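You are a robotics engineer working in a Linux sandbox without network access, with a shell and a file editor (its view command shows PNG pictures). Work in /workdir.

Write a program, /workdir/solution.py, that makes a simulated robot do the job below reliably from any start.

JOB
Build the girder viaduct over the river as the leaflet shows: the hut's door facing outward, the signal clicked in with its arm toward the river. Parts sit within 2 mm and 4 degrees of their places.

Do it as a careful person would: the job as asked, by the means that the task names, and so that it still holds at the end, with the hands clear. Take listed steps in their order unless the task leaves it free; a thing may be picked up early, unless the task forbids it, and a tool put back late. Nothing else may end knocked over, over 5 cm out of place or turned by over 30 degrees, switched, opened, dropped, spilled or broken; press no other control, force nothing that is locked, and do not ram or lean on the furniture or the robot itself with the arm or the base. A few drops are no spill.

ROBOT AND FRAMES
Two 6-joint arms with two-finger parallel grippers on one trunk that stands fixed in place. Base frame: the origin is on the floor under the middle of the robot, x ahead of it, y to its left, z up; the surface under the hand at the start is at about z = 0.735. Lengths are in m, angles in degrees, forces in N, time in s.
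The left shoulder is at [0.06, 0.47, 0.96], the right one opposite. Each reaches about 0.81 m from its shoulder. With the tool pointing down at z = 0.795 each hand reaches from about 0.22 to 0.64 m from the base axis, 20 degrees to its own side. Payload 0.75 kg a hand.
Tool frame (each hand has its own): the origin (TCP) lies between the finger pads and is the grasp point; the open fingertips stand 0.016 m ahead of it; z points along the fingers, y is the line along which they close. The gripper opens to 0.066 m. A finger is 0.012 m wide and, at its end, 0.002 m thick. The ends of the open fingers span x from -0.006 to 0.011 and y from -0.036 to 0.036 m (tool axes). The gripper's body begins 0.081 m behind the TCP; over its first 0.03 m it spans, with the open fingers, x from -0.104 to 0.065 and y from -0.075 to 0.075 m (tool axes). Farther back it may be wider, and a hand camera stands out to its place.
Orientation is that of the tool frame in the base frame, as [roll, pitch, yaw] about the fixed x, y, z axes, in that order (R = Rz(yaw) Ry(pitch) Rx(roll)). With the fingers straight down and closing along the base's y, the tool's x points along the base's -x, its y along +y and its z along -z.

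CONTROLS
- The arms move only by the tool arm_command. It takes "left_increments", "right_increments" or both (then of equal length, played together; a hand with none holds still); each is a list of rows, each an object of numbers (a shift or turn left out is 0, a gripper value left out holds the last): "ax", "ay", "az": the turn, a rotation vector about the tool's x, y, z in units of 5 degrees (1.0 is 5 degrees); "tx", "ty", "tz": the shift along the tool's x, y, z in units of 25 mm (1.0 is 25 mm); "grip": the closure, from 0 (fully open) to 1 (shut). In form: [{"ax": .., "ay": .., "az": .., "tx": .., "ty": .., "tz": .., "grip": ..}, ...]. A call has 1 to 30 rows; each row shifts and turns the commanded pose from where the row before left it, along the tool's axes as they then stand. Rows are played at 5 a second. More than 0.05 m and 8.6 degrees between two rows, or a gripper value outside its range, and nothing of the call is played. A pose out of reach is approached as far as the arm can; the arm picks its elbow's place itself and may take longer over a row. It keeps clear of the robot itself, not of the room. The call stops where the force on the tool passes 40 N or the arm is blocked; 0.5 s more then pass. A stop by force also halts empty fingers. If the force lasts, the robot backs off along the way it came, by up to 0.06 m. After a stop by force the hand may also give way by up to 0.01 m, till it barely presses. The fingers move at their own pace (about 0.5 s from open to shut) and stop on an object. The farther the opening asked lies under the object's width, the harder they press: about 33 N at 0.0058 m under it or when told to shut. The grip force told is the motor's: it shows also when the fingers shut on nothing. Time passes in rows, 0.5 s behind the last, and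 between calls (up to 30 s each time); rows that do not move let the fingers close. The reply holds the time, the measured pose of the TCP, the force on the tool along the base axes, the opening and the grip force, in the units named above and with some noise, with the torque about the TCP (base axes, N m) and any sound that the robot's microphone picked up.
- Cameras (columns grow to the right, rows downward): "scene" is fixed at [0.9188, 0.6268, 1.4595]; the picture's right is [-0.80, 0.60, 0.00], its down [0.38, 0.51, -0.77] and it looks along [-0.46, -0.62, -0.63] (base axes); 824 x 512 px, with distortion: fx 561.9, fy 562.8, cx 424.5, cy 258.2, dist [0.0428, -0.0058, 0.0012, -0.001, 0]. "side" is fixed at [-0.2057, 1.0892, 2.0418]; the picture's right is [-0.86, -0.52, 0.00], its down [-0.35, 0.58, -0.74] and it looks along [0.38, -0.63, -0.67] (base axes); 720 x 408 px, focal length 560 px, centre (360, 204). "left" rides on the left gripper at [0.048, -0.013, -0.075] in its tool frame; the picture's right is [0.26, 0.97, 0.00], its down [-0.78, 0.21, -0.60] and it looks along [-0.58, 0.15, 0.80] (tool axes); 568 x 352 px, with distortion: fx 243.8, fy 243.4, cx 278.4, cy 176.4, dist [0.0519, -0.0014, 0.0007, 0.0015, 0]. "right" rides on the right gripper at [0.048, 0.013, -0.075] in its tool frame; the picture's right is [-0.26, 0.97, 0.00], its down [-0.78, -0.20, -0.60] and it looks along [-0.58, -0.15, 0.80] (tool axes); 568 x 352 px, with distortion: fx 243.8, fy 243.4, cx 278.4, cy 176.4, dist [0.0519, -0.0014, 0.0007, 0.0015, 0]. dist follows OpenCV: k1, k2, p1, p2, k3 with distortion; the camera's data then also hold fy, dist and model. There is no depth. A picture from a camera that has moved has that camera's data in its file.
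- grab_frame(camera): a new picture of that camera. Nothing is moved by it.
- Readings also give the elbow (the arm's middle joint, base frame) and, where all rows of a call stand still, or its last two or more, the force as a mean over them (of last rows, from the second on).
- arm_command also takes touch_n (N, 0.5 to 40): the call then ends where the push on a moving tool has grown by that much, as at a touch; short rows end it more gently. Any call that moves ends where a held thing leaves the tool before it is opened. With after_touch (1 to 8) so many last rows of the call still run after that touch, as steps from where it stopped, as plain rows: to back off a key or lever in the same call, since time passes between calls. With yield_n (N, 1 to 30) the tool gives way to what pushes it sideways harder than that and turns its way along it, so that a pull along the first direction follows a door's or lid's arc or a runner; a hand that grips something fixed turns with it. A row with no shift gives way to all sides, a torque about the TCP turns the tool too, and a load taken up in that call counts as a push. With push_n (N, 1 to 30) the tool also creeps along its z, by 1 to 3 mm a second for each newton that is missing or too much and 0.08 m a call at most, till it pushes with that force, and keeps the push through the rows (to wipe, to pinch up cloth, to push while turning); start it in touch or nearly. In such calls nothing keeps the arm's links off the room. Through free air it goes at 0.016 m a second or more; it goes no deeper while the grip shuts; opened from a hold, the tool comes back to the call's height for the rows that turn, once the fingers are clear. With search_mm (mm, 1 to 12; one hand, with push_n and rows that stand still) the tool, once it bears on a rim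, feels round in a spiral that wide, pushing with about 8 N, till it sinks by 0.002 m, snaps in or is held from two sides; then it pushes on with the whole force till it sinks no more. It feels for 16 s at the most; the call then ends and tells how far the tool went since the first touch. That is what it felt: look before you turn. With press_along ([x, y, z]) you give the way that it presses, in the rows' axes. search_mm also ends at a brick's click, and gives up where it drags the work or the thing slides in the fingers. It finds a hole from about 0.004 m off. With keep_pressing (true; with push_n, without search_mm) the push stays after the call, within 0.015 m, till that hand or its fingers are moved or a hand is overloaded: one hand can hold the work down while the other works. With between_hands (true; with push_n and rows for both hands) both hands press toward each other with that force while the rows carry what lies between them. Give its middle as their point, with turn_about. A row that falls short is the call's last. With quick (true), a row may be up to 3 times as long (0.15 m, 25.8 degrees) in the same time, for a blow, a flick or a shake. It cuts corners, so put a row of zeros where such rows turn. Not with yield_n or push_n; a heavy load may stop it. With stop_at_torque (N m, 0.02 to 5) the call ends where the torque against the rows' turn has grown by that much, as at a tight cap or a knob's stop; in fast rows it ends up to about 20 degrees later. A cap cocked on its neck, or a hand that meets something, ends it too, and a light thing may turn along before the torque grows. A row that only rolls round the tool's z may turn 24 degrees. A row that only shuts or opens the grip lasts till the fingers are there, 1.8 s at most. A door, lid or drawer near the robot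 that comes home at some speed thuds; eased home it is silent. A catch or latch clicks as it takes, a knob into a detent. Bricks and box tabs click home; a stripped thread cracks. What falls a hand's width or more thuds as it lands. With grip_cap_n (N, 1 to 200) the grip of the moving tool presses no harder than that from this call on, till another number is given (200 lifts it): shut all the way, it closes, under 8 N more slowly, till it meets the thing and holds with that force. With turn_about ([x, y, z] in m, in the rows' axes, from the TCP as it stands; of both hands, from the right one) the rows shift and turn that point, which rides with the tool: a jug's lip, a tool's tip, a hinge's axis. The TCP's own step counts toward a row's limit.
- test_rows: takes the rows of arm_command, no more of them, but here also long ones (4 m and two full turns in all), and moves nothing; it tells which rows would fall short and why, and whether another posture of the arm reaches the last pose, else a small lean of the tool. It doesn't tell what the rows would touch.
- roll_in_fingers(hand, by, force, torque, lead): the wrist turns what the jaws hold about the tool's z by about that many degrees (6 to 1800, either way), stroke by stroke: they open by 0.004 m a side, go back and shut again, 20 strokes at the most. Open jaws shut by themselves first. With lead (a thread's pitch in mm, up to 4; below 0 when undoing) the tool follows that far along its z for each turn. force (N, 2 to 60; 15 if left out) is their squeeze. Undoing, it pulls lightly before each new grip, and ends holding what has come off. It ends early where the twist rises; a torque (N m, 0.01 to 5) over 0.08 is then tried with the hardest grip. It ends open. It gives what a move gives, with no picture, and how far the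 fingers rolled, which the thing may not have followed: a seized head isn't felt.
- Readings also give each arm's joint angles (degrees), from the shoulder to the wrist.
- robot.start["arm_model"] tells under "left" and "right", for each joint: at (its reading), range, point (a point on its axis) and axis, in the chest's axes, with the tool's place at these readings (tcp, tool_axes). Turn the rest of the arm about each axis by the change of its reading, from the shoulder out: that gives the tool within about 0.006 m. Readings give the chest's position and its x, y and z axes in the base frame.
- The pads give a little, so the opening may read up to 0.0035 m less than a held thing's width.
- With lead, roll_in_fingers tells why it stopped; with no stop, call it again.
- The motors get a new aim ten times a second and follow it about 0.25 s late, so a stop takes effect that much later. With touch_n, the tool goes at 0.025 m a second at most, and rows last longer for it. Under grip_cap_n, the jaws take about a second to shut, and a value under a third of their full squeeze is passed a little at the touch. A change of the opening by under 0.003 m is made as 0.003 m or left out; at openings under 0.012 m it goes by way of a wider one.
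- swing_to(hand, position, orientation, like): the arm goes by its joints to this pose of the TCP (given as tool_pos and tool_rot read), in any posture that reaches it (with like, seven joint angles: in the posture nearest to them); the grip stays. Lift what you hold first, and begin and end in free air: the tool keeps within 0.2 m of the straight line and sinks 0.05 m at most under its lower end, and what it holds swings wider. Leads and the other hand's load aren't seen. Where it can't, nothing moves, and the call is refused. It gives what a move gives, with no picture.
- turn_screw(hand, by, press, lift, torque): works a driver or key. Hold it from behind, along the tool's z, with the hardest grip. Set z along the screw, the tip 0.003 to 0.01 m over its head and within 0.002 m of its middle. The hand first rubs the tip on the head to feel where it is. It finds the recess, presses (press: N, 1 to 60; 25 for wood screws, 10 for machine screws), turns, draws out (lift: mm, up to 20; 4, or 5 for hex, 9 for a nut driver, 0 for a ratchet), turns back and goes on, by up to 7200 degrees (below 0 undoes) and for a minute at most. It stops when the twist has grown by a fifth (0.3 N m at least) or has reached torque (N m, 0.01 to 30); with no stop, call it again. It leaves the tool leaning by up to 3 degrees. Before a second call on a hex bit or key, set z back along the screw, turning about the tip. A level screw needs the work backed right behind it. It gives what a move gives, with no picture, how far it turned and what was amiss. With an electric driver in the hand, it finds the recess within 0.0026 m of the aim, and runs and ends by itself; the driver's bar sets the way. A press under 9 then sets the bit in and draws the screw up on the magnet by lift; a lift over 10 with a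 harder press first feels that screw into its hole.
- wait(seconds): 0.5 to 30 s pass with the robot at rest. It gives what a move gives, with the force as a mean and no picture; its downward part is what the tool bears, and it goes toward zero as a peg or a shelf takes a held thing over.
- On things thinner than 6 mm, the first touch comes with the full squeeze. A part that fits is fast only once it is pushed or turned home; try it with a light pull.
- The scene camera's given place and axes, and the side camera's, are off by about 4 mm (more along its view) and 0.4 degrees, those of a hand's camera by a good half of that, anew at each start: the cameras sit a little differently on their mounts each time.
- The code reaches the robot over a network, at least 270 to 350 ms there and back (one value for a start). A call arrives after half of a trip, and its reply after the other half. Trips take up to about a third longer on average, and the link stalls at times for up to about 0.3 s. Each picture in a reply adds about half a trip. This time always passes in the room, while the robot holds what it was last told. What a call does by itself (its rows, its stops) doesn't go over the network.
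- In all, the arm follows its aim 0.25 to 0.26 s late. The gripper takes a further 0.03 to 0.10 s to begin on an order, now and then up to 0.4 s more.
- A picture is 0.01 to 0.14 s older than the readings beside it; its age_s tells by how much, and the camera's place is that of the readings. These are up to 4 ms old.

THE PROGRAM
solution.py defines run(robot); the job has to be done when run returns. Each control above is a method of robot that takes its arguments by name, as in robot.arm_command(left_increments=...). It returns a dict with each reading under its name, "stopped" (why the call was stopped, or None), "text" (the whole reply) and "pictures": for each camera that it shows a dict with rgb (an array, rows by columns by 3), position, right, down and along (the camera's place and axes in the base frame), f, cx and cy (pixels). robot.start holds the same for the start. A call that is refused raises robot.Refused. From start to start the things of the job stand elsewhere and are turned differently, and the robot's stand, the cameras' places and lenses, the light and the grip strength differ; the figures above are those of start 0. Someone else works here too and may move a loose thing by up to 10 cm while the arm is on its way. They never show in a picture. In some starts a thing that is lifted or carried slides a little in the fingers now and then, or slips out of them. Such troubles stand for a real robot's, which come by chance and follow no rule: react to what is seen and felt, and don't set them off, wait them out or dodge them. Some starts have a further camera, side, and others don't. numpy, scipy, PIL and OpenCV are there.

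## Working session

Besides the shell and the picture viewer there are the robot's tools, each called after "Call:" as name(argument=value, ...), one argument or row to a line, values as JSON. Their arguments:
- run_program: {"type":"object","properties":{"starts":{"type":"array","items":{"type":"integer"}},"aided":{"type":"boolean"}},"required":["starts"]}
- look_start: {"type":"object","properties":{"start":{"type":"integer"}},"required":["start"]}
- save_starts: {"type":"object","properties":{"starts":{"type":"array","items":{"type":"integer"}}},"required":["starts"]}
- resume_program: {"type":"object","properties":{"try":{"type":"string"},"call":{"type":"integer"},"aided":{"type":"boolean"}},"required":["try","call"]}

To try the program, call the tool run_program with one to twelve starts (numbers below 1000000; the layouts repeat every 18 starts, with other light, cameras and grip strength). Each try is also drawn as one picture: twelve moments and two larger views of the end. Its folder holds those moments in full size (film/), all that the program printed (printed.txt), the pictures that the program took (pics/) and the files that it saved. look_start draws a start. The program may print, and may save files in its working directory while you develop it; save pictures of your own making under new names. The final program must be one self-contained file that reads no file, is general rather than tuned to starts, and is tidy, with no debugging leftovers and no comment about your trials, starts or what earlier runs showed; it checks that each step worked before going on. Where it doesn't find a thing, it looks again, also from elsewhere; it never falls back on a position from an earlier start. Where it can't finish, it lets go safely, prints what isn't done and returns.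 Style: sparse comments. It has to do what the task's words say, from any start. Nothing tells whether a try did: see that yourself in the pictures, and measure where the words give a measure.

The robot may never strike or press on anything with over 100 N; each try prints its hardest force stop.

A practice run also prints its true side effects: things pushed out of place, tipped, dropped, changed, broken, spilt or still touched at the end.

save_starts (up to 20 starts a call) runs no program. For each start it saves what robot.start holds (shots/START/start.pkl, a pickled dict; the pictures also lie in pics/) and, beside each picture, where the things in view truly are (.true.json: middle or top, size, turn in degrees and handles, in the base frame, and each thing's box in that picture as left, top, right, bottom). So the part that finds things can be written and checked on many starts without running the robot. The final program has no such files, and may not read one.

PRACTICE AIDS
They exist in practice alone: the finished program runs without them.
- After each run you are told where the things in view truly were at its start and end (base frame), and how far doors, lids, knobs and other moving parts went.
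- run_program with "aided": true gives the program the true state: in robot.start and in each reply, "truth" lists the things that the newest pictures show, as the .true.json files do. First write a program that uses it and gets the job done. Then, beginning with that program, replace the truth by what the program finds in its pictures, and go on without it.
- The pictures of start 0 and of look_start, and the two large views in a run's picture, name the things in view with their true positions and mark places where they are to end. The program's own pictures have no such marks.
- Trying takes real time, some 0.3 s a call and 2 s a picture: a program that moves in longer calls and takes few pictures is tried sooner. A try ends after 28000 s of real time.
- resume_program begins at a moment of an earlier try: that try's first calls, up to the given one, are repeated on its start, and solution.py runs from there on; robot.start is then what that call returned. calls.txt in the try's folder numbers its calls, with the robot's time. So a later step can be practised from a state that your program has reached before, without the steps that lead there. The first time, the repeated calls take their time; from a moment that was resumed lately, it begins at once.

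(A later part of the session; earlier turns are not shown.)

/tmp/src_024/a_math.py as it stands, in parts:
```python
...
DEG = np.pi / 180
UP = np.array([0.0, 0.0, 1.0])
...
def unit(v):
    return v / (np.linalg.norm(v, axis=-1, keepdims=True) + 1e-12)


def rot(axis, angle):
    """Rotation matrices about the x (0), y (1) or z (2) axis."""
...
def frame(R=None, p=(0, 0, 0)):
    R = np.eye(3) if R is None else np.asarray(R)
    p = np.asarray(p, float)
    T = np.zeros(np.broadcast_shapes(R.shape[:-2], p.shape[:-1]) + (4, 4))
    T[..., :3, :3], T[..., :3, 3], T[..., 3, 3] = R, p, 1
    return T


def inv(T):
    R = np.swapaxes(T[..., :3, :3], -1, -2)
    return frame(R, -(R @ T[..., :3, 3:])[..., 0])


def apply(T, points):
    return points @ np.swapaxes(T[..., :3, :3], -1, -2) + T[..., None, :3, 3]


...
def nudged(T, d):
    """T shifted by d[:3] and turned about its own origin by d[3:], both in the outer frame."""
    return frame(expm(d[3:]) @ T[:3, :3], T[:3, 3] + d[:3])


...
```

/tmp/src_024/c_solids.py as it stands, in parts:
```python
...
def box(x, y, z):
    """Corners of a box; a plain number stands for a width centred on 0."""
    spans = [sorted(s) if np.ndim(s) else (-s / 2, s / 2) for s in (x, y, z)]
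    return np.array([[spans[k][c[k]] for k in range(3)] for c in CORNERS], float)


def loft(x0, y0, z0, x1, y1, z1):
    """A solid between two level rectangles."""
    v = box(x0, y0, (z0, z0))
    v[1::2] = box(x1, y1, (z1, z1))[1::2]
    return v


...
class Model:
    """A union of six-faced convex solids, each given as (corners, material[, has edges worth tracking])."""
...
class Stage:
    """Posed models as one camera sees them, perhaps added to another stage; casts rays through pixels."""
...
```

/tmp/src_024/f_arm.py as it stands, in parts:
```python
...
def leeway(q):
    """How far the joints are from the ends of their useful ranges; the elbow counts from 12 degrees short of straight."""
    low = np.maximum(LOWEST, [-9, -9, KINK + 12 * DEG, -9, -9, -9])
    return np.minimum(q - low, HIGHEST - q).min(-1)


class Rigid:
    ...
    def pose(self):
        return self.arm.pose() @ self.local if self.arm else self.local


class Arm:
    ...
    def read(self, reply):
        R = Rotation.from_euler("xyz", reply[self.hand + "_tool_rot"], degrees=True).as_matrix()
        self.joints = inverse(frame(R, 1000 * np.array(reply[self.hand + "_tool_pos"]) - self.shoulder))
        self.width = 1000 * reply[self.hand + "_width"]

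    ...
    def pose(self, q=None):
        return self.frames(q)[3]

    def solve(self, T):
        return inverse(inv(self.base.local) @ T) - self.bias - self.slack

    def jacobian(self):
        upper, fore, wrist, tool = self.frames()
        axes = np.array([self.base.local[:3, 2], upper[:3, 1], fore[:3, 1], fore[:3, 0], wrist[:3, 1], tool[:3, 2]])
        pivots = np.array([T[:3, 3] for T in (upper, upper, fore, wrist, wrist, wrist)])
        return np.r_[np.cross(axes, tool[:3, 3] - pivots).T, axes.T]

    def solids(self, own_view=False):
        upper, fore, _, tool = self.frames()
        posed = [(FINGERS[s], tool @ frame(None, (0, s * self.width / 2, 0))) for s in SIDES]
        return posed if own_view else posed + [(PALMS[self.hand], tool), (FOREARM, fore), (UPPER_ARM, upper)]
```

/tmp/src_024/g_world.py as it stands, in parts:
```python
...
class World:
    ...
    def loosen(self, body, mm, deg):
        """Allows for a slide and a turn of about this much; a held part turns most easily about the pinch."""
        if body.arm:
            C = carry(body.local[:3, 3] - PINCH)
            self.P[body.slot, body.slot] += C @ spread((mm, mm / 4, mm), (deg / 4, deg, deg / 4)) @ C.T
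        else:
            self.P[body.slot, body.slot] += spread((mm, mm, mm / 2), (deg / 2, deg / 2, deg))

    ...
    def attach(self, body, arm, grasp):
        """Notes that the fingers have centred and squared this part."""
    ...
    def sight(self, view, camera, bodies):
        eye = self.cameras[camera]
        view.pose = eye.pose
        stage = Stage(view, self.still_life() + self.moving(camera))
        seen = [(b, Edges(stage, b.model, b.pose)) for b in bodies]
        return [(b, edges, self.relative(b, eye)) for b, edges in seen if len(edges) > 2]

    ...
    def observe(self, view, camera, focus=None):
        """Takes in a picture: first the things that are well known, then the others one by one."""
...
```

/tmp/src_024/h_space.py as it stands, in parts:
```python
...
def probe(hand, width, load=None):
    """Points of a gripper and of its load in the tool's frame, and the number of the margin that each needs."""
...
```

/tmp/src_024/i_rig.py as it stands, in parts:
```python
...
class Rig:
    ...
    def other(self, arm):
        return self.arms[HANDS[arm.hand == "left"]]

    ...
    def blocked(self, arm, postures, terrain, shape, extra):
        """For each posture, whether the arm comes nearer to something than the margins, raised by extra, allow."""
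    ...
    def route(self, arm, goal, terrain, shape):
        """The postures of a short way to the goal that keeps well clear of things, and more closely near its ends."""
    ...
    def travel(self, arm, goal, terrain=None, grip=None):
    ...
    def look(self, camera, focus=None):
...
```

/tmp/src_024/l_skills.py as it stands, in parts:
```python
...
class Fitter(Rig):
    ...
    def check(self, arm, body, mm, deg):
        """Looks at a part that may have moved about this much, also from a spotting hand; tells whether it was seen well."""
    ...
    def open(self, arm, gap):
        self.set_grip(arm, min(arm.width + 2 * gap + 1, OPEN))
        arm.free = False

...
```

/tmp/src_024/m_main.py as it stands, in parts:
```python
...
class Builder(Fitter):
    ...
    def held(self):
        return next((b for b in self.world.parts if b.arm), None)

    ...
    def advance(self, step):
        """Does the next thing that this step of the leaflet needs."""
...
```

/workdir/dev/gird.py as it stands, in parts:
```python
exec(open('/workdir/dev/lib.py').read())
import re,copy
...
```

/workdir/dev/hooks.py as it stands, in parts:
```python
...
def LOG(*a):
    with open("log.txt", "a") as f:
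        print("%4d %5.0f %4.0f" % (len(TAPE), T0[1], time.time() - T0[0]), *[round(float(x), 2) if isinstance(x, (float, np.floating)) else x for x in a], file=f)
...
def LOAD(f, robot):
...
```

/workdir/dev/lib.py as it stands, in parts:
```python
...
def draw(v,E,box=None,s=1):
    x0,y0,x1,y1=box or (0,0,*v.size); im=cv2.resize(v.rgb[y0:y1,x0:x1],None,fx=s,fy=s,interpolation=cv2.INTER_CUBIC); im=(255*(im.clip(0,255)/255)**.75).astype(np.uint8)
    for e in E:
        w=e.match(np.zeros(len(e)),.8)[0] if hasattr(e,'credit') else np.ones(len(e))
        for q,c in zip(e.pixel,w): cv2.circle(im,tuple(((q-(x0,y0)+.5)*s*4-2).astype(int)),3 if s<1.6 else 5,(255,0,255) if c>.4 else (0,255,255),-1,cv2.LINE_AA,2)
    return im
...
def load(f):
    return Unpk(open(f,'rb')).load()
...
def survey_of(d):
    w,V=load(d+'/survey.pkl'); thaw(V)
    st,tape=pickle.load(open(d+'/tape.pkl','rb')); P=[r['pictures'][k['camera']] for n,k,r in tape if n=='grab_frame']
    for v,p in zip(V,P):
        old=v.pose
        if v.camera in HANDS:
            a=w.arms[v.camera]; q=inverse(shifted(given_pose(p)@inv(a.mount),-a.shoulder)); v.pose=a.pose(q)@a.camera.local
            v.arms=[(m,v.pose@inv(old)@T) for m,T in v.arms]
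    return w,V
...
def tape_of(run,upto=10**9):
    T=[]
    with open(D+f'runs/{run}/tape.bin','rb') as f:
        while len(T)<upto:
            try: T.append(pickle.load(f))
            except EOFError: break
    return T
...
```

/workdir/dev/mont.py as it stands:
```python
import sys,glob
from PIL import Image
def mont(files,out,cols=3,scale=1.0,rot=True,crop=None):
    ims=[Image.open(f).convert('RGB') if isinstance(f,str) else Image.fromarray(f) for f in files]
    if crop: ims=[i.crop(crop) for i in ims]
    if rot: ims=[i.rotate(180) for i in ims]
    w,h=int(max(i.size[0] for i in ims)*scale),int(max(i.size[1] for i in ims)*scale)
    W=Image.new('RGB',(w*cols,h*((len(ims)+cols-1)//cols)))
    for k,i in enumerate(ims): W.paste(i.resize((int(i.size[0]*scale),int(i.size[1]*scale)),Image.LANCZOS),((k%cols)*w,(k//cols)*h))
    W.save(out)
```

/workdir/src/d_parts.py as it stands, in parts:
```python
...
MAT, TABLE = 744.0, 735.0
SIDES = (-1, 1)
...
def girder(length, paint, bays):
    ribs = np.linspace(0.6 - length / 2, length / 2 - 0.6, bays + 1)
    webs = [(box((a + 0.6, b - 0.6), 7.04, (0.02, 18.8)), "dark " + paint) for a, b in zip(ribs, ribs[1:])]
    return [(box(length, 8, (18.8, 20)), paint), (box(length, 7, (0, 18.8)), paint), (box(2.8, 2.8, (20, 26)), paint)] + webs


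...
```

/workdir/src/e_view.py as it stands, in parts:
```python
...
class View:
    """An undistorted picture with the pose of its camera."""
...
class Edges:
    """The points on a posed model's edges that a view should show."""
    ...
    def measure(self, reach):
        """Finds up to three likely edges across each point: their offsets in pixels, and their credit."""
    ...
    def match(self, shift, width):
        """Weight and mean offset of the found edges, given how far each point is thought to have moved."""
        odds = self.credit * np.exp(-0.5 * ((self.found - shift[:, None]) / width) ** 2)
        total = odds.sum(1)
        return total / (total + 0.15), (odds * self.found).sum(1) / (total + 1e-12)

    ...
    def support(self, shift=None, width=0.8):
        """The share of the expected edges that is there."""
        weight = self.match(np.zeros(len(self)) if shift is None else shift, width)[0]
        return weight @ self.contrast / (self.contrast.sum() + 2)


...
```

```bash
cd /workdir; python - <<'E'
import pickle,numpy as np
np.set_printoptions(suppress=True,precision=1,linewidth=190)
R=sorted(pickle.load(open('/tmp/g7_0.pkl','rb'))+pickle.load(open('/tmp/g7_1.pkl','rb')),key=lambda r:r[:2])
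for r in R:
    if r[2]=='l' or abs(r[6][1])>1.5: print(*r[:5],r[6], 'first',r[7][0][2])
E
python - <<'E'
s=open('/tmp/g7.py').read()
s=s.replace("E=pickle.load(open('/tmp/gird.pkl','rb'))[part::2]; R=[]","E=pickle.load(open('/tmp/gird.pkl','rb'))[part::2]; R=[]; IM=globals().get('IM',())\nif IM: E=[e for e in E if any(e['run'][-2:]==a and e['c0']<b<=e['done'] for a,b in IM)]")
s=s.replace("        if i==e['shut']:","""            if (e['run'][-2:],i) in IM:
                ed=[x.measure(2.5) for _,x,_ in w.sight(v,cam,[body])]; c=np.clip(ed[0].pixel.mean(0),(100,100),(468,252)).astype(int)
                im=draw(v,ed,(c[0]-100,c[1]-100,c[0]+100,c[1]+100),3.2); cv2.putText(im,'%s %d %.2f'%(e['run'][-2:],i,body.support or 0),(3,15),0,.5,(255,255,0)); cv2.imwrite('/tmp/im_%s_%d.png'%(e['run'][-2:],i),im[...,::-1])
        if i==e['shut']:""")
open('/tmp/g7.py','w').write(s)
E
grep "look" runs/024_start26/log.txt | awk '$1>250 && $1<385' | cut -c1-100 | awk '{print $1,$5}' | tr '\n' ' '
```

```text
18 307 l r 1 [  0.9  -1.4   2.9  -0.4 -18.1  -0. ] first [ 0.5 -0.2 -0.6  0.6  0.2 -0.7]
18 335 l r 6 [ 0.  -1.5  1.9  0.  -6.6  0.2] first [ 2.  -0.2  2.   0.6  2.9 -0.1]
18 583 s l 1 [ -0.8   3.4   2.9   1.2 -12.   -0.1] first [-0.1 -0.2 -2.2 -0.4  1.1 -0.4]
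18 656 s r 1 [-0.1 -1.6  1.1 -0.  -3.7  0.3] first [-0.7  0.  -1.8 -0.9 -1.5  0.4]
21 203 l l 4 [ 0.1  0.4  1.2  0.4 -0.1  0.3] first [-2.2 -1.6 -2.9  0.8 -2.9  1.1]
21 278 l l 1 [-0.3  0.7  1.7 -0.6  0.1  0.3] first [-0.7 -0.3 -0.2  0.1  0.  -0.2]
21 412 s r 1 [-0.1 -2.9  1.4 -0.1  0.6  0. ] first [ 0.4  0.2 -0.8  0.2  0.7  0.3]
21 449 s r 1 [-0.5 -2.4  2.1 -0.5 -0.5  0.4] first [ 0.6  0.1 -1.1  0.4  0.9  0.1]
26 253 l r 4 [ 1.6  0.6 -0.3 -1.3  0.5 -1.2] first [ 0.9 -0.7 -0.9  2.8  0.1  0.2]
26 325 l r 4 [0.1 2.8 3.1 1.1 0.7 2.7] first [-0.1  0.7  3.   1.3 -1.8  0.5]
26 389 s l 1 [-0.6  2.5  1.8  1.2 -0.4  0.5] first [-0.6 -0.2 -0.9 -0.3 -0.8 -0.1]
28 234 l r 1 [-0.8 -5.4  1.4 -1.7 -3.7 -0.6] first [ 0.2  0.7 -0.  -0.7  0.5  0.6]
28 494 s r 1 [-1.3 -2.6  1.6 -1.7  0.1 -0.3] first [-1.6  0.4  1.5 -1.2 -1.   0.6]
29 823 l l 1 [0.5 1.8 0.5 1.6 0.1 0.4] first [ 1.5 -0.1 -0.7 -0.5  1.3 -0.4]
29 857 l l 2 [-0.6  0.4 -0.1 -1.8  2.5 -0.1] first [ 0.2  0.1 -0.1 -0.2  0.9 -0.5]
29 1012 s l 3 [  0.5   2.    2.8   1.4 -14.4   0.4] first [-1.2 -0.5  0.   1.5 -0.4 -0.2]
31 205 l l 2 [-0.8 -0.3  2.  -0.6  0.7 -0. ] first [ 1.2  0.4 -0.4 -1.1  0.4 -1. ]
31 241 l l 1 [-0.5 -0.9  2.4 -0.6  0.2 -0.1] first [ 0.3  0.5  0.2 -1.5  0.7 -0.7]
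32 237 l l 1 [ 0.8 -0.6  2.3 -0.8 -1.9 -0.1] first [ 0.3 -0.2  0.4  0.2 -0.3 -0.3]
32 491 s l 2 [-1.  -1.6  1.7 -0.7 -3.1  0. ] first [ 0.1  0.4  0.5 -1.1 -0.6 -0.6]
33 226 l r 4 [-0.1  0.1  0.1  0.2  0.7  0. ] first [ 0.2 -0.1 -0.4  0.4  2.4  0.1]
33 299 l r 5 [-0.8 -1.1  2.3 -0.   1.   0.3] first [-1.7  1.3 -3.2 -0.8 -3.  -0.8]
34 286 l r 2 [-0.4 -5.2 -1.2  7.3 -0.1 -0.9] first [ 0.8  0.2 -0.2 -0.3  0.1 -0.3]
35 367 l l 1 [-1.5  0.3  1.7 -1.6  1.1  0.4] first [ 0.9  0.6 -0.5 -2.4  0.2 -0.9]
35 482 s l 1 [-1.   3.2  1.8  1.5  0.5 -0.2] first [ 0.9 -0.2 -0.4 -0.3  1.4 -0.6]
35 729 s r 1 [0.8 1.9 0.6 1.1 0.9 0.4] first [ 1.3  0.1 -0.4  0.2  1.2 -0.1]
256 right 260 right 268 right 271 right 278 right 281 right 293 right 295 left 303 right 305 left 308 right 310 left 316 right 320 right 328 right 331 right 340 right 348 right 359 right 361 left 370 right 372 left 378 right 384 left 
```

```bash
cd /workdir; for s in "21 412 440" "28 234 262" "35 482 510"; do set -- $s; grep " look " runs/024_start$1/log.txt | awk -v a=$2 -v b=$3 '$1>a-9 && $1<b {printf "%s%s ", $1, substr($5,1,1)}'; echo; done
rm -f /tmp/im_*; P='IM=[("21",415),("21",418),("28",237),("28",240),("26",295),("26",361)]'; python /tmp/g7.py /workdir/src 0 "$P" & python /tmp/g7.py /workdir/src 1 "$P"; wait
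cat > /tmp/mk.py <<'E'
import glob,cv2,numpy as np
I=[cv2.imread(f) for f in sorted(glob.glob('/tmp/im_*.png'))]; print(len(I))
while len(I)%2: I.append(0*I[0])
cv2.imwrite('/tmp/v.png',np.vstack([np.hstack(I[k:k+2]) for k in range(0,len(I),2)]))
E
python /tmp/mk.py
```

```text
407r 415r 420r 427r 433r 436r 
229r 237r 240r 248r 251r 255r 259l 
474l 477l 485l 489l 496l 502l 506l 
5
```

View /tmp/v.png

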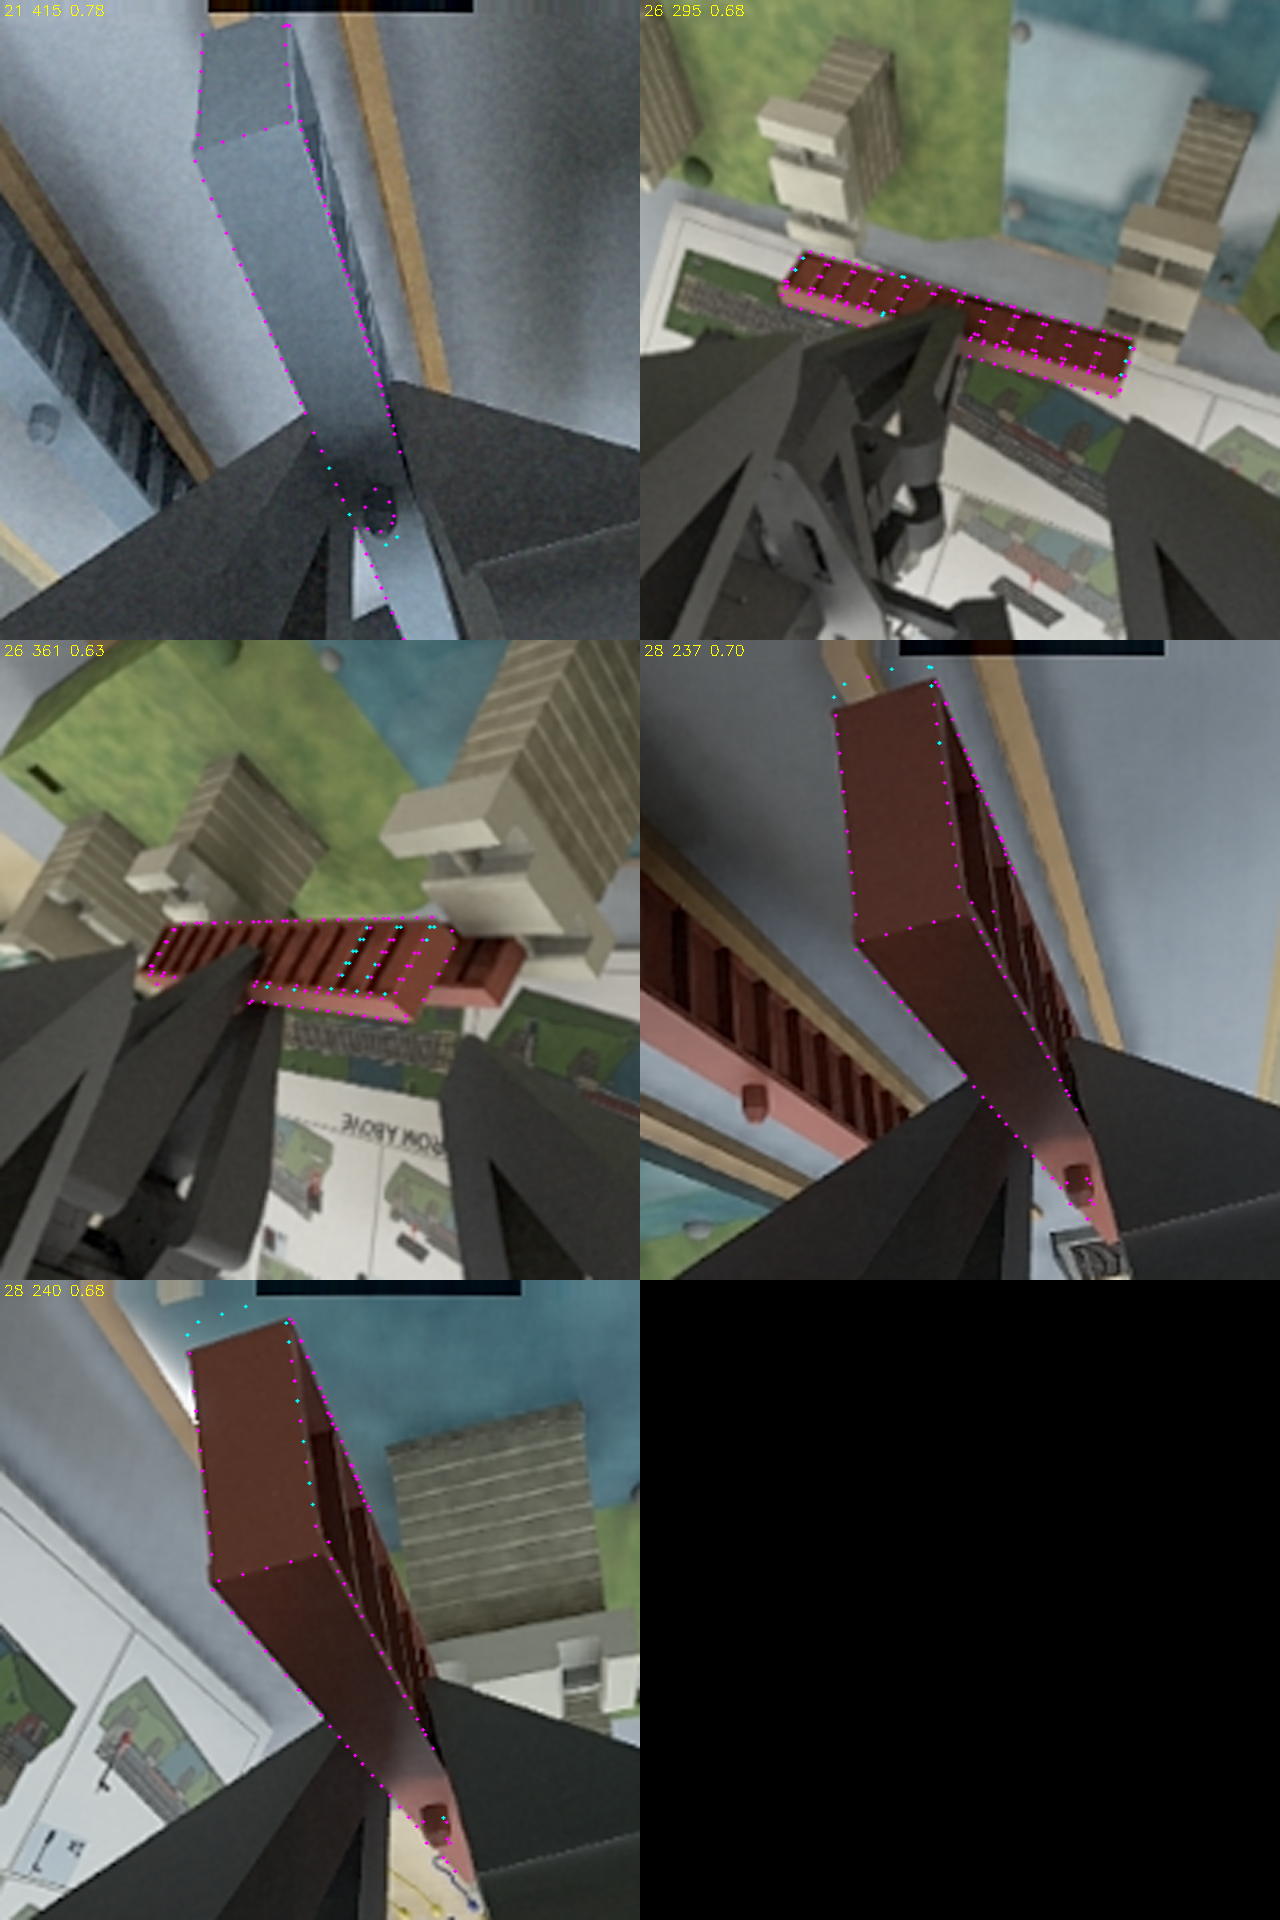

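```bash
cd /workdir; grep -h "PLAN.*girder.*w7.* > [lr] w" runs/024_*/log.txt /dev/null | wc -l; for s in 18 21 26 28 29 31 32 33 34 35; do grep -A4 "PLAN.*girder.*w7.* > [lr] w" runs/024_start$s/log.txt | grep " look " | awk -v s=$s '{printf "%s:%s%s ", s, $1, substr($5,1,1)}'; done; echo
cat > /tmp/raw.py <<'E'
exec(open('/workdir/dev/lib.py').read())
ims=[]; cache={}
for a in sys.argv[3:]:
    s,i=a.split(':'); i=int(i); T=tape_of('024_start'+s,i); n,k,r,_=T[-1]; im=np.array(r['pictures'][k['camera']]['rgb'])
    x0,y0,x1,y1=map(int,sys.argv[1].split(',')); f=float(sys.argv[2])
    im=(255*(cv2.resize(im[y0:y1,x0:x1],None,fx=f,fy=f,interpolation=cv2.INTER_CUBIC)/255)**.6).astype(np.uint8); cv2.putText(im,a,(3,15),0,.5,(255,255,0)); ims.append(im)
while len(ims)%2: ims.append(0*ims[0])
cv2.imwrite('/tmp/v.png',np.vstack([np.hstack(ims[k:k+2]) for k in range(0,len(ims),2)])[...,::-1])
E
```

```text
5
18:511l 18:515r 18:533r 18:537l 32:281l 32:285r 32:301r 32:304r 32:308l 32:313r 32:317l 
```

```bash
cd /workdir; python /tmp/raw.py 130,0,440,200 2.1 18:515 18:537 32:285 32:308
```

```text
(no output)
```

View /tmp/v.png

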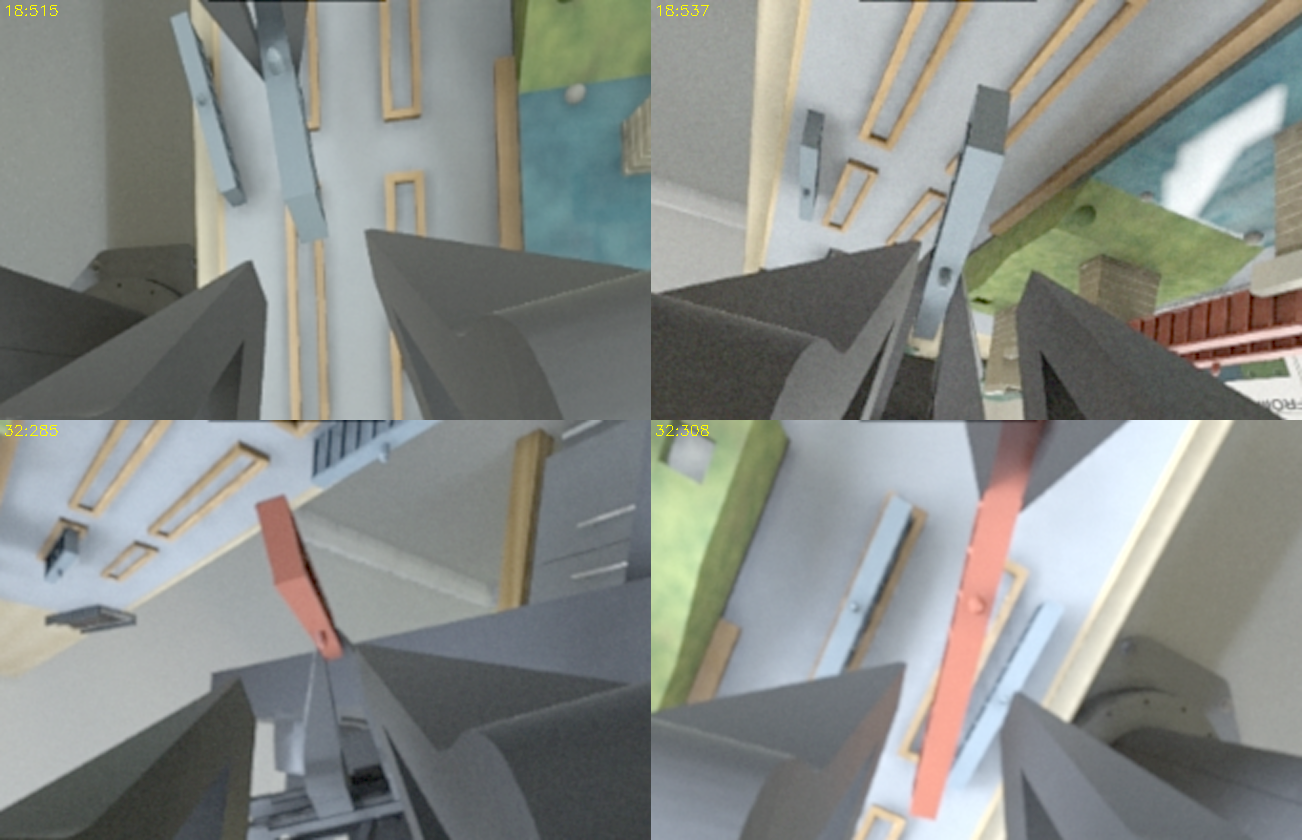

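```bash
cd /workdir; grep "dumped s4\|dumped s6" runs/024_start31/log.txt; ls exp | tail -3; cat dev/build.py; python - <<'E'
import sys; sys.path.insert(0,"dev"); from ed import sub
sub("d_parts.py",'''    webs = [(box((a + 0.6, b - 0.6), 7.04, (0.02, 18.8)), "dark " + paint) for a, b in zip(ribs, ribs[1:])]
    return [(box(length, 8, (18.8, 20)), paint), (box(length, 7, (0, 18.8)), paint), (box(2.8, 2.8, (20, 26)), paint)] + webs
''','''    webs = [(box((a + 0.6, b - 0.6), 8.04, (1.22, 18.8)), "dark " + paint) for a, b in zip(ribs, ribs[1:])]
    return [(box(length, 8, (1.2, 20)), paint), (box(length - 2.4, 5.6, (0, 1.2)), paint, False), (box(2.8, 2.8, (20, 26)), paint)] + webs
''')
E
cat > exp/e20.py <<'E'
def run(robot):
    b = LOAD("024_start31/s4", robot); w = b.world
    b.advance(4); body = b.held(); arm = body.arm; other = b.other(arm)
    mid = np.array([w.board.pose[0, 3] - 140, 0, MAT + 150])
    best = None
    for yaw in range(0, 360, 15):
        for pitch in (-30, 0, 30):
            for roll in (-30, 0, 30):
                P = frame(rot(2, yaw * DEG) @ rot(1, pitch * DEG) @ rot(0, roll * DEG), mid); q = arm.solve(P @ inv(body.local))
                if leeway(q) < 10 * DEG: continue
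                qs = []
                for eye, at in (((0, 105, 10), (0, 0, 8)), ((45, 85, -30), (45, 0, 3)), ((140, 25, -10), (61, 0, 6))):
                    opts = []
                    for sx in SIDES:
                      for sy in SIDES:
                        e, a = apply(P, np.array([eye, at], float) * (sx, sy, 1)); z = unit(a - e); x = unit(np.cross(z, UP)); R = np.c_[x, np.cross(z, x), z] @ rot(2, np.arange(12) * 30 * DEG)
                        Q = other.solve(frame(R @ rot(0, -22 * DEG), np.tile(e, (12, 1))) @ inv(other.camera.local)); opts += [(leeway(u), u) for u in Q if leeway(u) > 4 * DEG]
                    qs.append([u for _, u in sorted(opts, key=lambda o: -o[0])])
                score = min(map(len, qs))
                if best is None or score > best[0]: best = score, q, qs
    LOG("best", best[0]); b.travel(arm, best[1]); b.check(arm, body, 1, 3)
    for qs in best[2]:
        terrain = b.terrain(); shape = probe(other.hand, 66)
        for u in qs:
            if not b.blocked(other, u[None], terrain, shape, 1)[0] and b.route(other, u, terrain, shape):
                b.travel(other, u, grip=66); w.loosen(body, 1, 2); b.look(other.hand, body); break
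        else: LOG("no view")
E
python dev/build.py exp/e20.py
```

```text
 194   437  591 dumped s4
 259   548  746 dumped s6
e7.py
e8.py
e9.py
import glob,sys,re
final='final' in sys.argv
src=''.join(open(f).read() for f in sorted(glob.glob('/workdir/src/*.py')))
if final:
    src=''.join(l for l in src.splitlines(True) if not l.rstrip().endswith('#dev'))
else:
    src+=open('/workdir/dev/hooks.py').read()
    for a in sys.argv[1:]: src+='\n'+open(a).read()
    src+='\nrun=wrapped(run)\n'
open('/workdir/solution.py','w').write(src); compile(src,'solution.py','exec'); print(len(src.splitlines()),'lines')
2557 lines
```

Call:
resume_program(
  try="024_start31",
  call=194,
)

```text
start 31: the program ran to its end; ended at 513 s after 26 calls; force stops 0; side effects: via long0 is still touched; picture: runs/025_start31/film.png
truly, at the start (base frame, m): tall pier middle [0.45, 0.381, 0.78], turned -179.0 degrees; low pier middle [0.518, 0.374, 0.772], turned 61.0 degrees; abutment middle [0.535, -0.19, 0.78], turned 90.0 degrees; abutment middle [0.614, -0.324, 0.78], turned 166.0 degrees; long girder middle [0.345, 0.05, 0.757], turned -90.0 degrees; short girder middle [0.447, 0.476, 0.748], turned -53.0 degrees; short girder middle [0.345, -0.09, 0.757], turned -90.0 degrees; long girder middle [0.415, 0.063, 0.757], turned 99.0 degrees; short girder middle [0.311, 0.208, 0.757], turned 119.0 degrees; short girder middle [0.393, -0.09, 0.757], turned -90.0 degrees; long track deck middle [0.355, 0.33, 0.75], turned -90.0 degrees; short track deck middle [0.522, -0.301, 0.75], turned 174.0 degrees; short track deck middle [0.386, -0.236, 0.75], turned 133.0 degrees; brick hut middle [0.595, 0.333, 0.765], turned -89.0 degrees; semaphore signal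 middle [0.44, 0.298, 0.798], turned -90.0 degrees; river scene middle [0.505, 0.05, 0.766], turned -90.0 degrees
truly, at the end (base frame, m): tall pier middle [0.505, 0.112, 0.784], turned 90.0 degrees; low pier middle [0.505, -0.012, 0.792], turned 90.0 degrees; abutment middle [0.505, 0.208, 0.81], turned 90.0 degrees; abutment middle [0.505, -0.108, 0.81], turned -90.0 degrees; long girder middle [0.371, 0.004, 0.905], turned -180.0 degrees; short girder middle [0.447, 0.476, 0.748], turned -53.0 degrees; short girder middle [0.345, -0.09, 0.757], turned -90.0 degrees; long girder middle [0.415, 0.063, 0.757], turned 99.0 degrees; short girder middle [0.311, 0.208, 0.757], turned 119.0 degrees; short girder middle [0.393, -0.09, 0.757], turned -90.0 degrees; long track deck middle [0.355, 0.33, 0.75], turned -90.0 degrees; short track deck middle [0.522, -0.301, 0.75], turned 174.0 degrees; short track deck middle [0.386, -0.236, 0.75], turned 133.0 degrees; brick hut middle [0.595, 0.333, 0.765], turned -89.0 degrees; semaphore signal middle [0.44, 0.298, 0.798], turned -90.0 degrees; river scene middle [0.505, 0.05, 0.766], turned -90.0 degrees
```

```bash
cd /workdir; cut -c1-150 runs/025_start31/log.txt; cat > /tmp/g8.py <<'E'
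exec(open('/workdir/dev/lib.py').read())
T=tape_of('025_start31'); ims=[]
for i,(n,k,r,_) in enumerate(T,1):
    if n=='grab_frame' and i>14:
        im=np.array(r['pictures'][k['camera']]['rgb']); im=(255*(cv2.resize(im[0:190,70:500],None,fx=3,fy=3,interpolation=cv2.INTER_CUBIC)/255)**.6).astype(np.uint8); cv2.putText(im,str(i),(3,15),0,.5,(255,255,0)); ims.append(im)
cv2.imwrite('/tmp/v.png',np.vstack(ims[-3:])[...,::-1])
E
python /tmp/g8.py
```

```text
   0     0    3 PLAN [4] long girder  l w8 c[0, 0, 11] > lean 0 tilt 20 lee 15 gap 7 cost 0.2
   6   459   18 look left 0.7 long girder 0.77 moved 0.5 -0.3 0.5 -0.2 -0.0 0.1 
  11   468   24 shut 6.7 8 [ 0.4  0.3 -0.2] 36.0
  14   472   29 look left 0.73 long girder 0.77 moved 0.6 0.7 0.1 -1.9 0.7 -1.2 
  14   472   29 best 21
  18   482   39 look left 0.71 long girder 0.76 moved -0.2 -0.4 -0.8 1.4 1.4 0.1 
  18   482   40 no view
  22   496   53 look right 0.73 long girder 0.67 moved 0.5 -0.5 0.3 2.3 -1.9 1.1 
  26   512   71 look right 0.77 long girder 0.7 moved 0.6 -0.2 0.8 -0.5 -0.6 -0.7 
  26   512   71 end, MB 199 cpu 10.36 {'arm_command': 49, 'wait': 5, 'grab_frame': 3}
```

View /tmp/v.png

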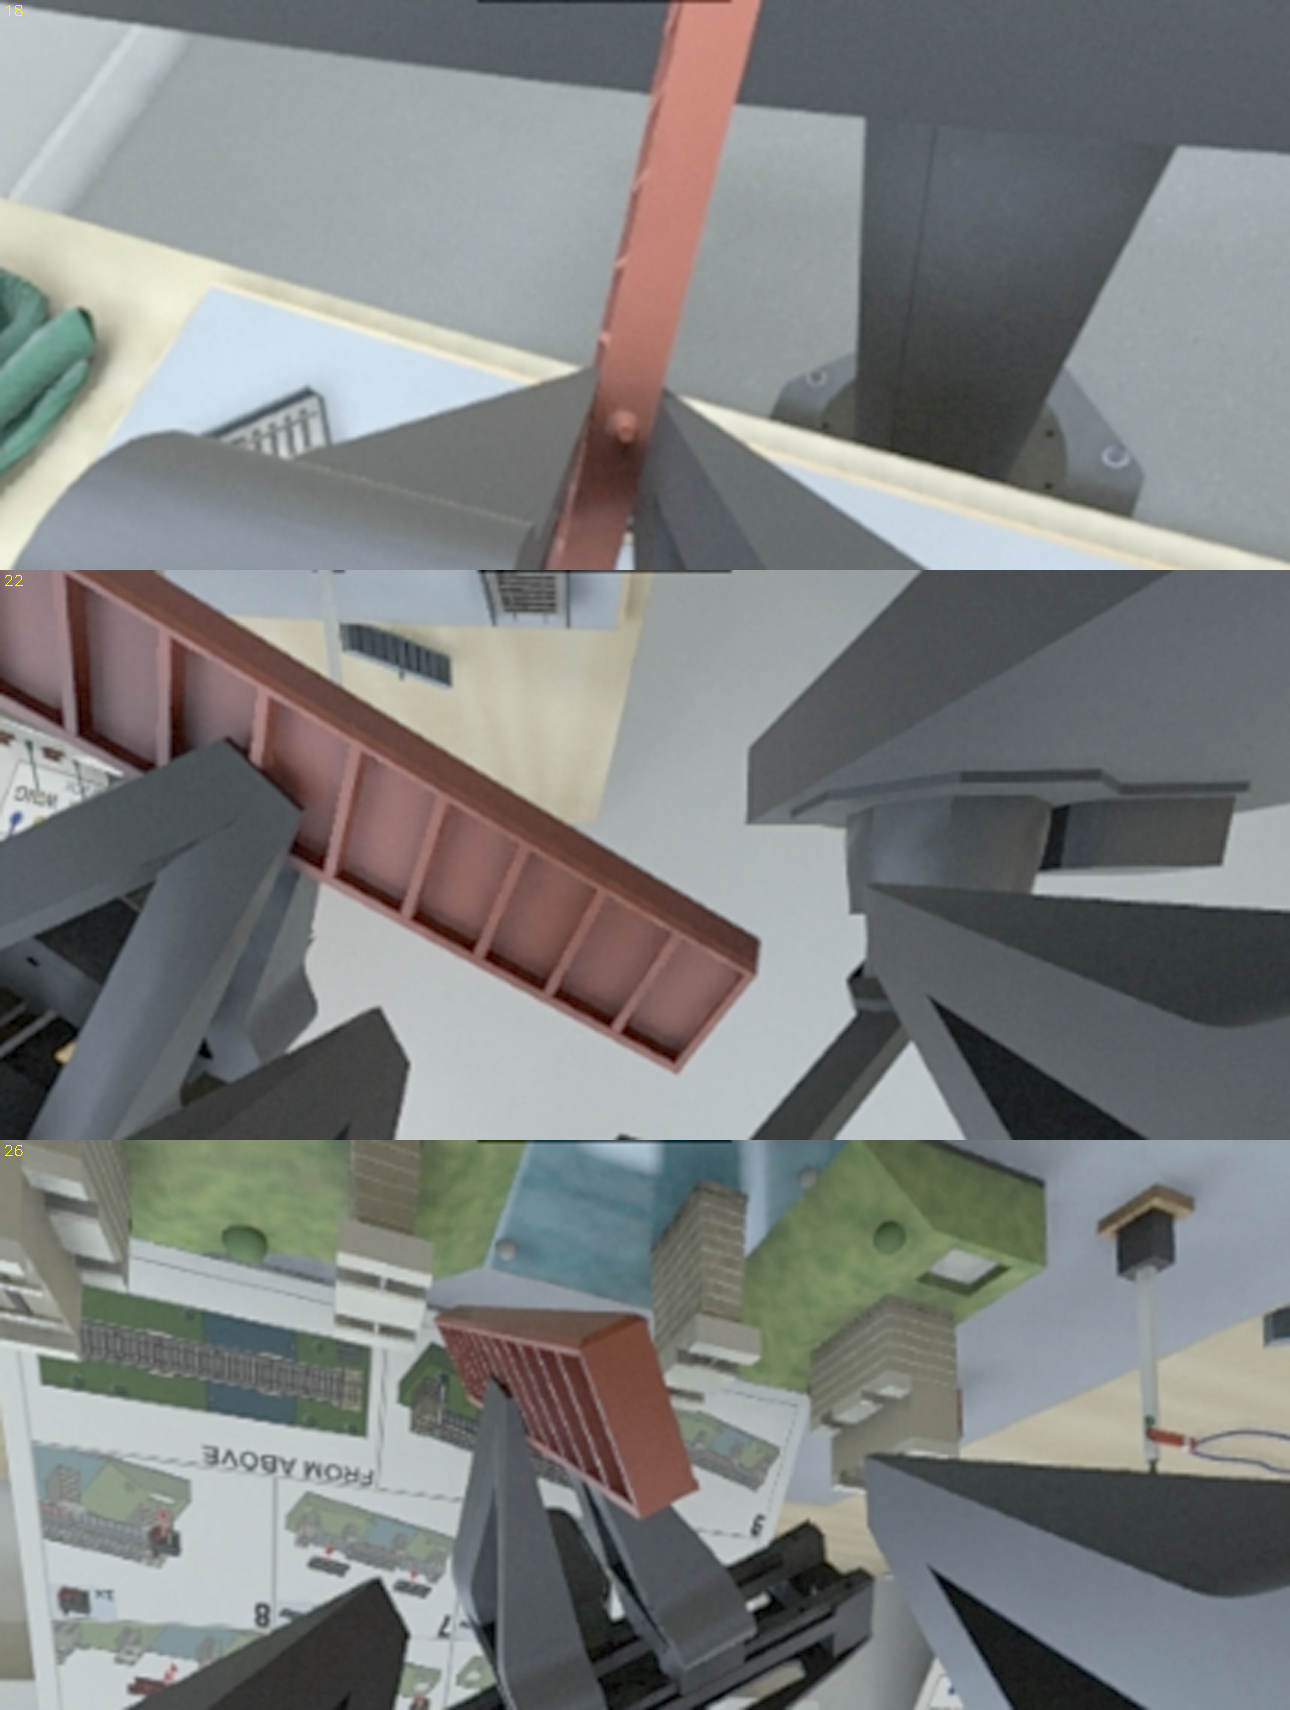

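```bash
cd /workdir; cat > /tmp/g9.py <<'E'
exec(open('/workdir/dev/lib.py').read())
LOG=lambda *a:None
T=tape_of('025_start31'); rig=load(D+'runs/024_start31/s4.pkl'); w=rig.world; arm=w.arms['left']
def G(length,paint,bays,h,ins,wd,fl):
    ribs=np.linspace(0.6-length/2,length/2-0.6,bays+1)
    webs=[(box((a+.6,b-.6),8.04,(h+fl,18.8)),"dark "+paint) for a,b in zip(ribs,ribs[1:])]
    return Model([(box(length,8,(h,20)),paint),(loft(length-2*ins,8-2*ins,0,length,8,h),paint),(box(2.8,2.8,(20,26)),paint)]+webs)
body=None; V=[]
for i,(n,k,r,_) in enumerate(T,1):
    if n!='grab_frame': w.read(r)
    if i==11:
        body=min([b for b in w.parts if b.kind=='long girder'],key=lambda b:np.linalg.norm((b.pose-arm.pose())[:3,3])); body.model=G(122,'red',12,1.2,1,8,.6)
        Gp=inv(body.pose)@arm.pose(); w.attach(body,arm,Gp)
    if n=='grab_frame':
        v=View(r['pictures'][k['camera']]); 
        if body: w.loosen(body,1,2)
        w.observe(v,k['camera'],body)
        if i>20:
            P=body.pose; v.pose=v.pose.copy()
            for _ in range(6):
                e=Edges(Stage(v,[(body.model,P)]+w.arms['left'].solids()),body.model,P).measure(2.5); W,t=e.match(np.zeros(len(e)),.8); J=e.jacobian
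                P=nudged(P,np.linalg.solve(J.T@(J*W[:,None])+np.diag([.1]*3+[300]*3),J.T@(W*t)))
            print(i,e.support()); V.append((v,P,e))
ims=[]
for (v,P,e),(x0,y0) in zip(V,((250,110),(200,45))):
    s=7; im=cv2.resize(v.rgb[y0:y0+90,x0:x0+110],None,fx=s,fy=s,interpolation=cv2.INTER_CUBIC); im=(255*(im.clip(0,255)/255)**.6).astype(np.uint8); raw=im.copy()
    for q in e.pixel: cv2.circle(im,tuple(((q-(x0,y0)+.5)*s).astype(int)),2,(0,255,255),-1)
    ims.append(im)
    for line in np.unique(e.line):
        k=e.line==line; W,t=e.match(np.zeros(len(e)),.8); p=apply(inv(P),e.points[k])
        if k.sum()>=3 and (np.ptp(p[:,2])<.1 or abs(p[0,0])>59): print('  ',p.min(0).round(1),p.max(0).round(1),k.sum(),'res mm %.2f'%np.median(t[k]*e.depth[k]/244),'dir',(e.jacobian[k][0,:3]@P[:3,:3]*e.depth[k][0]/244).round(1),'w %.2f'%W[k].mean())
    print()
cv2.imwrite('/tmp/v.png',np.hstack(ims)[...,::-1])
E
python /tmp/g9.py
```

```text
22 0.6990903169631673
26 0.6506834078443872
   [-61.  -4.   2.] [-61.   -4.   19.2] 8 res mm 0.03 dir [1.  0.3 0. ] w 0.81
   [-60.2  -4.    1.2] [16.6 -4.   1.2] 52 res mm -0.05 dir [ 0.   0.5 -0.9] w 0.71
   [-60.2  -4.   20. ] [46.7 -4.  20. ] 59 res mm -0.06 dir [-0.   0.6 -0.8] w 0.80
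   [-59.2  -3.   -0. ] [14.3 -3.  -0. ] 50 res mm -0.12 dir [ 0.   0.5 -0.9] w 0.81
   [-59.2   3.    0. ] [12.8  3.   0. ] 49 res mm 0.01 dir [ 0.   0.5 -0.9] w 0.81
   [-59.8  -4.    2.6] [-59.8  -4.   16.5] 7 res mm 0.01 dir [1.  0.3 0. ] w 0.70
   [-58.9  -4.    1.8] [-51.8  -4.    1.8] 5 res mm 0.14 dir [ 0.   0.5 -0.9] w 0.77
   [-58.9  -4.   18.8] [-51.8  -4.   18.8] 5 res mm 0.17 dir [-0.   0.6 -0.8] w 0.36
   [-48.8  -4.    1.8] [-41.8  -4.    1.8] 5 res mm 0.17 dir [ 0.   0.5 -0.9] w 0.83
   [-48.8  -4.   18.8] [-41.8  -4.   18.8] 5 res mm 0.18 dir [-0.   0.6 -0.8] w 0.36
   [-38.8  -4.    1.8] [-31.7  -4.    1.8] 5 res mm 0.17 dir [ 0.   0.5 -0.9] w 0.83
   [-38.8  -4.   18.8] [-31.7  -4.   18.8] 5 res mm 0.18 dir [-0.   0.6 -0.8] w 0.37
   [-28.7  -4.    1.8] [-21.6  -4.    1.8] 5 res mm 0.17 dir [ 0.   0.5 -0.9] w 0.79
   [-28.7  -4.   18.8] [-21.6  -4.   18.8] 5 res mm 0.18 dir [-0.   0.6 -0.8] w 0.34
   [-18.6  -4.    1.8] [-11.6  -4.    1.8] 5 res mm 0.15 dir [ 0.   0.5 -0.9] w 0.81
   [-18.6  -4.   18.8] [-11.6  -4.   18.8] 5 res mm 0.18 dir [-0.   0.6 -0.8] w 0.33
   [-8.6 -4.   1.8] [-1.5 -4.   1.8] 5 res mm 0.17 dir [ 0.   0.5 -0.9] w 0.77
   [-8.6 -4.  18.8] [-5.  -4.  18.8] 3 res mm 0.18 dir [-0.   0.6 -0.8] w 0.52
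   [ 1.5 -4.   1.8] [ 8.6 -4.   1.8] 5 res mm 0.20 dir [ 0.   0.5 -0.9] w 0.73
   [11.6 -4.   1.8] [16.9 -4.   1.8] 4 res mm 0.21 dir [ 0.   0.5 -0.9] w 0.78
   [13.3 -4.  18.8] [18.6 -4.  18.8] 4 res mm 0.19 dir [-0.   0.6 -0.8] w 0.36
   [21.6 -4.  18.8] [28.7 -4.  18.8] 5 res mm 0.21 dir [-0.   0.6 -0.8] w 0.36
   [31.7 -4.  18.8] [38.8 -4.  18.8] 5 res mm 0.20 dir [-0.   0.6 -0.8] w 0.35
   [41.8 -4.  18.8] [45.3 -4.  18.8] 3 res mm 0.19 dir [-0.   0.6 -0.8] w 0.41

   [-61.  -4.   2.] [-61.   -4.   19.2] 12 res mm -0.01 dir [ 0.2 -1.   0. ] w 0.57
   [-61.   -3.2   1.2] [-61.    3.2   1.2] 5 res mm -0.08 dir [-0.2  0.   1.1] w 0.73
   [-58.7  -4.1   1.2] [46.7 -4.   1.2] 13 res mm 0.16 dir [-0.   0.6 -0.9] w 0.65
   [-61.   -3.2  20. ] [-61.    3.2  20. ] 5 res mm 0.03 dir [-0.4  0.   0.9] w 0.82
   [-58.7  -4.   20. ] [-4.5 -4.  20. ] 10 res mm 0.01 dir [ 0.   0.9 -0.5] w 0.70
   [-61.   4.   2.] [-61.    4.   19.2] 12 res mm 0.03 dir [ 0.3 -1.   0. ] w 0.80
   [-60.   -2.3   0. ] [-60.    2.2   0. ] 4 res mm 0.23 dir [-0.1  0.   1.1] w 0.20
   [-57.7  -3.1  -0. ] [47.3 -3.   0. ] 12 res mm -0.20 dir [-0.   0.5 -1. ] w 0.40
   [-57.7   3.   -0. ] [-44.2   3.    0. ] 4 res mm -0.04 dir [-0.   0.4 -1. ] w 0.80
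```

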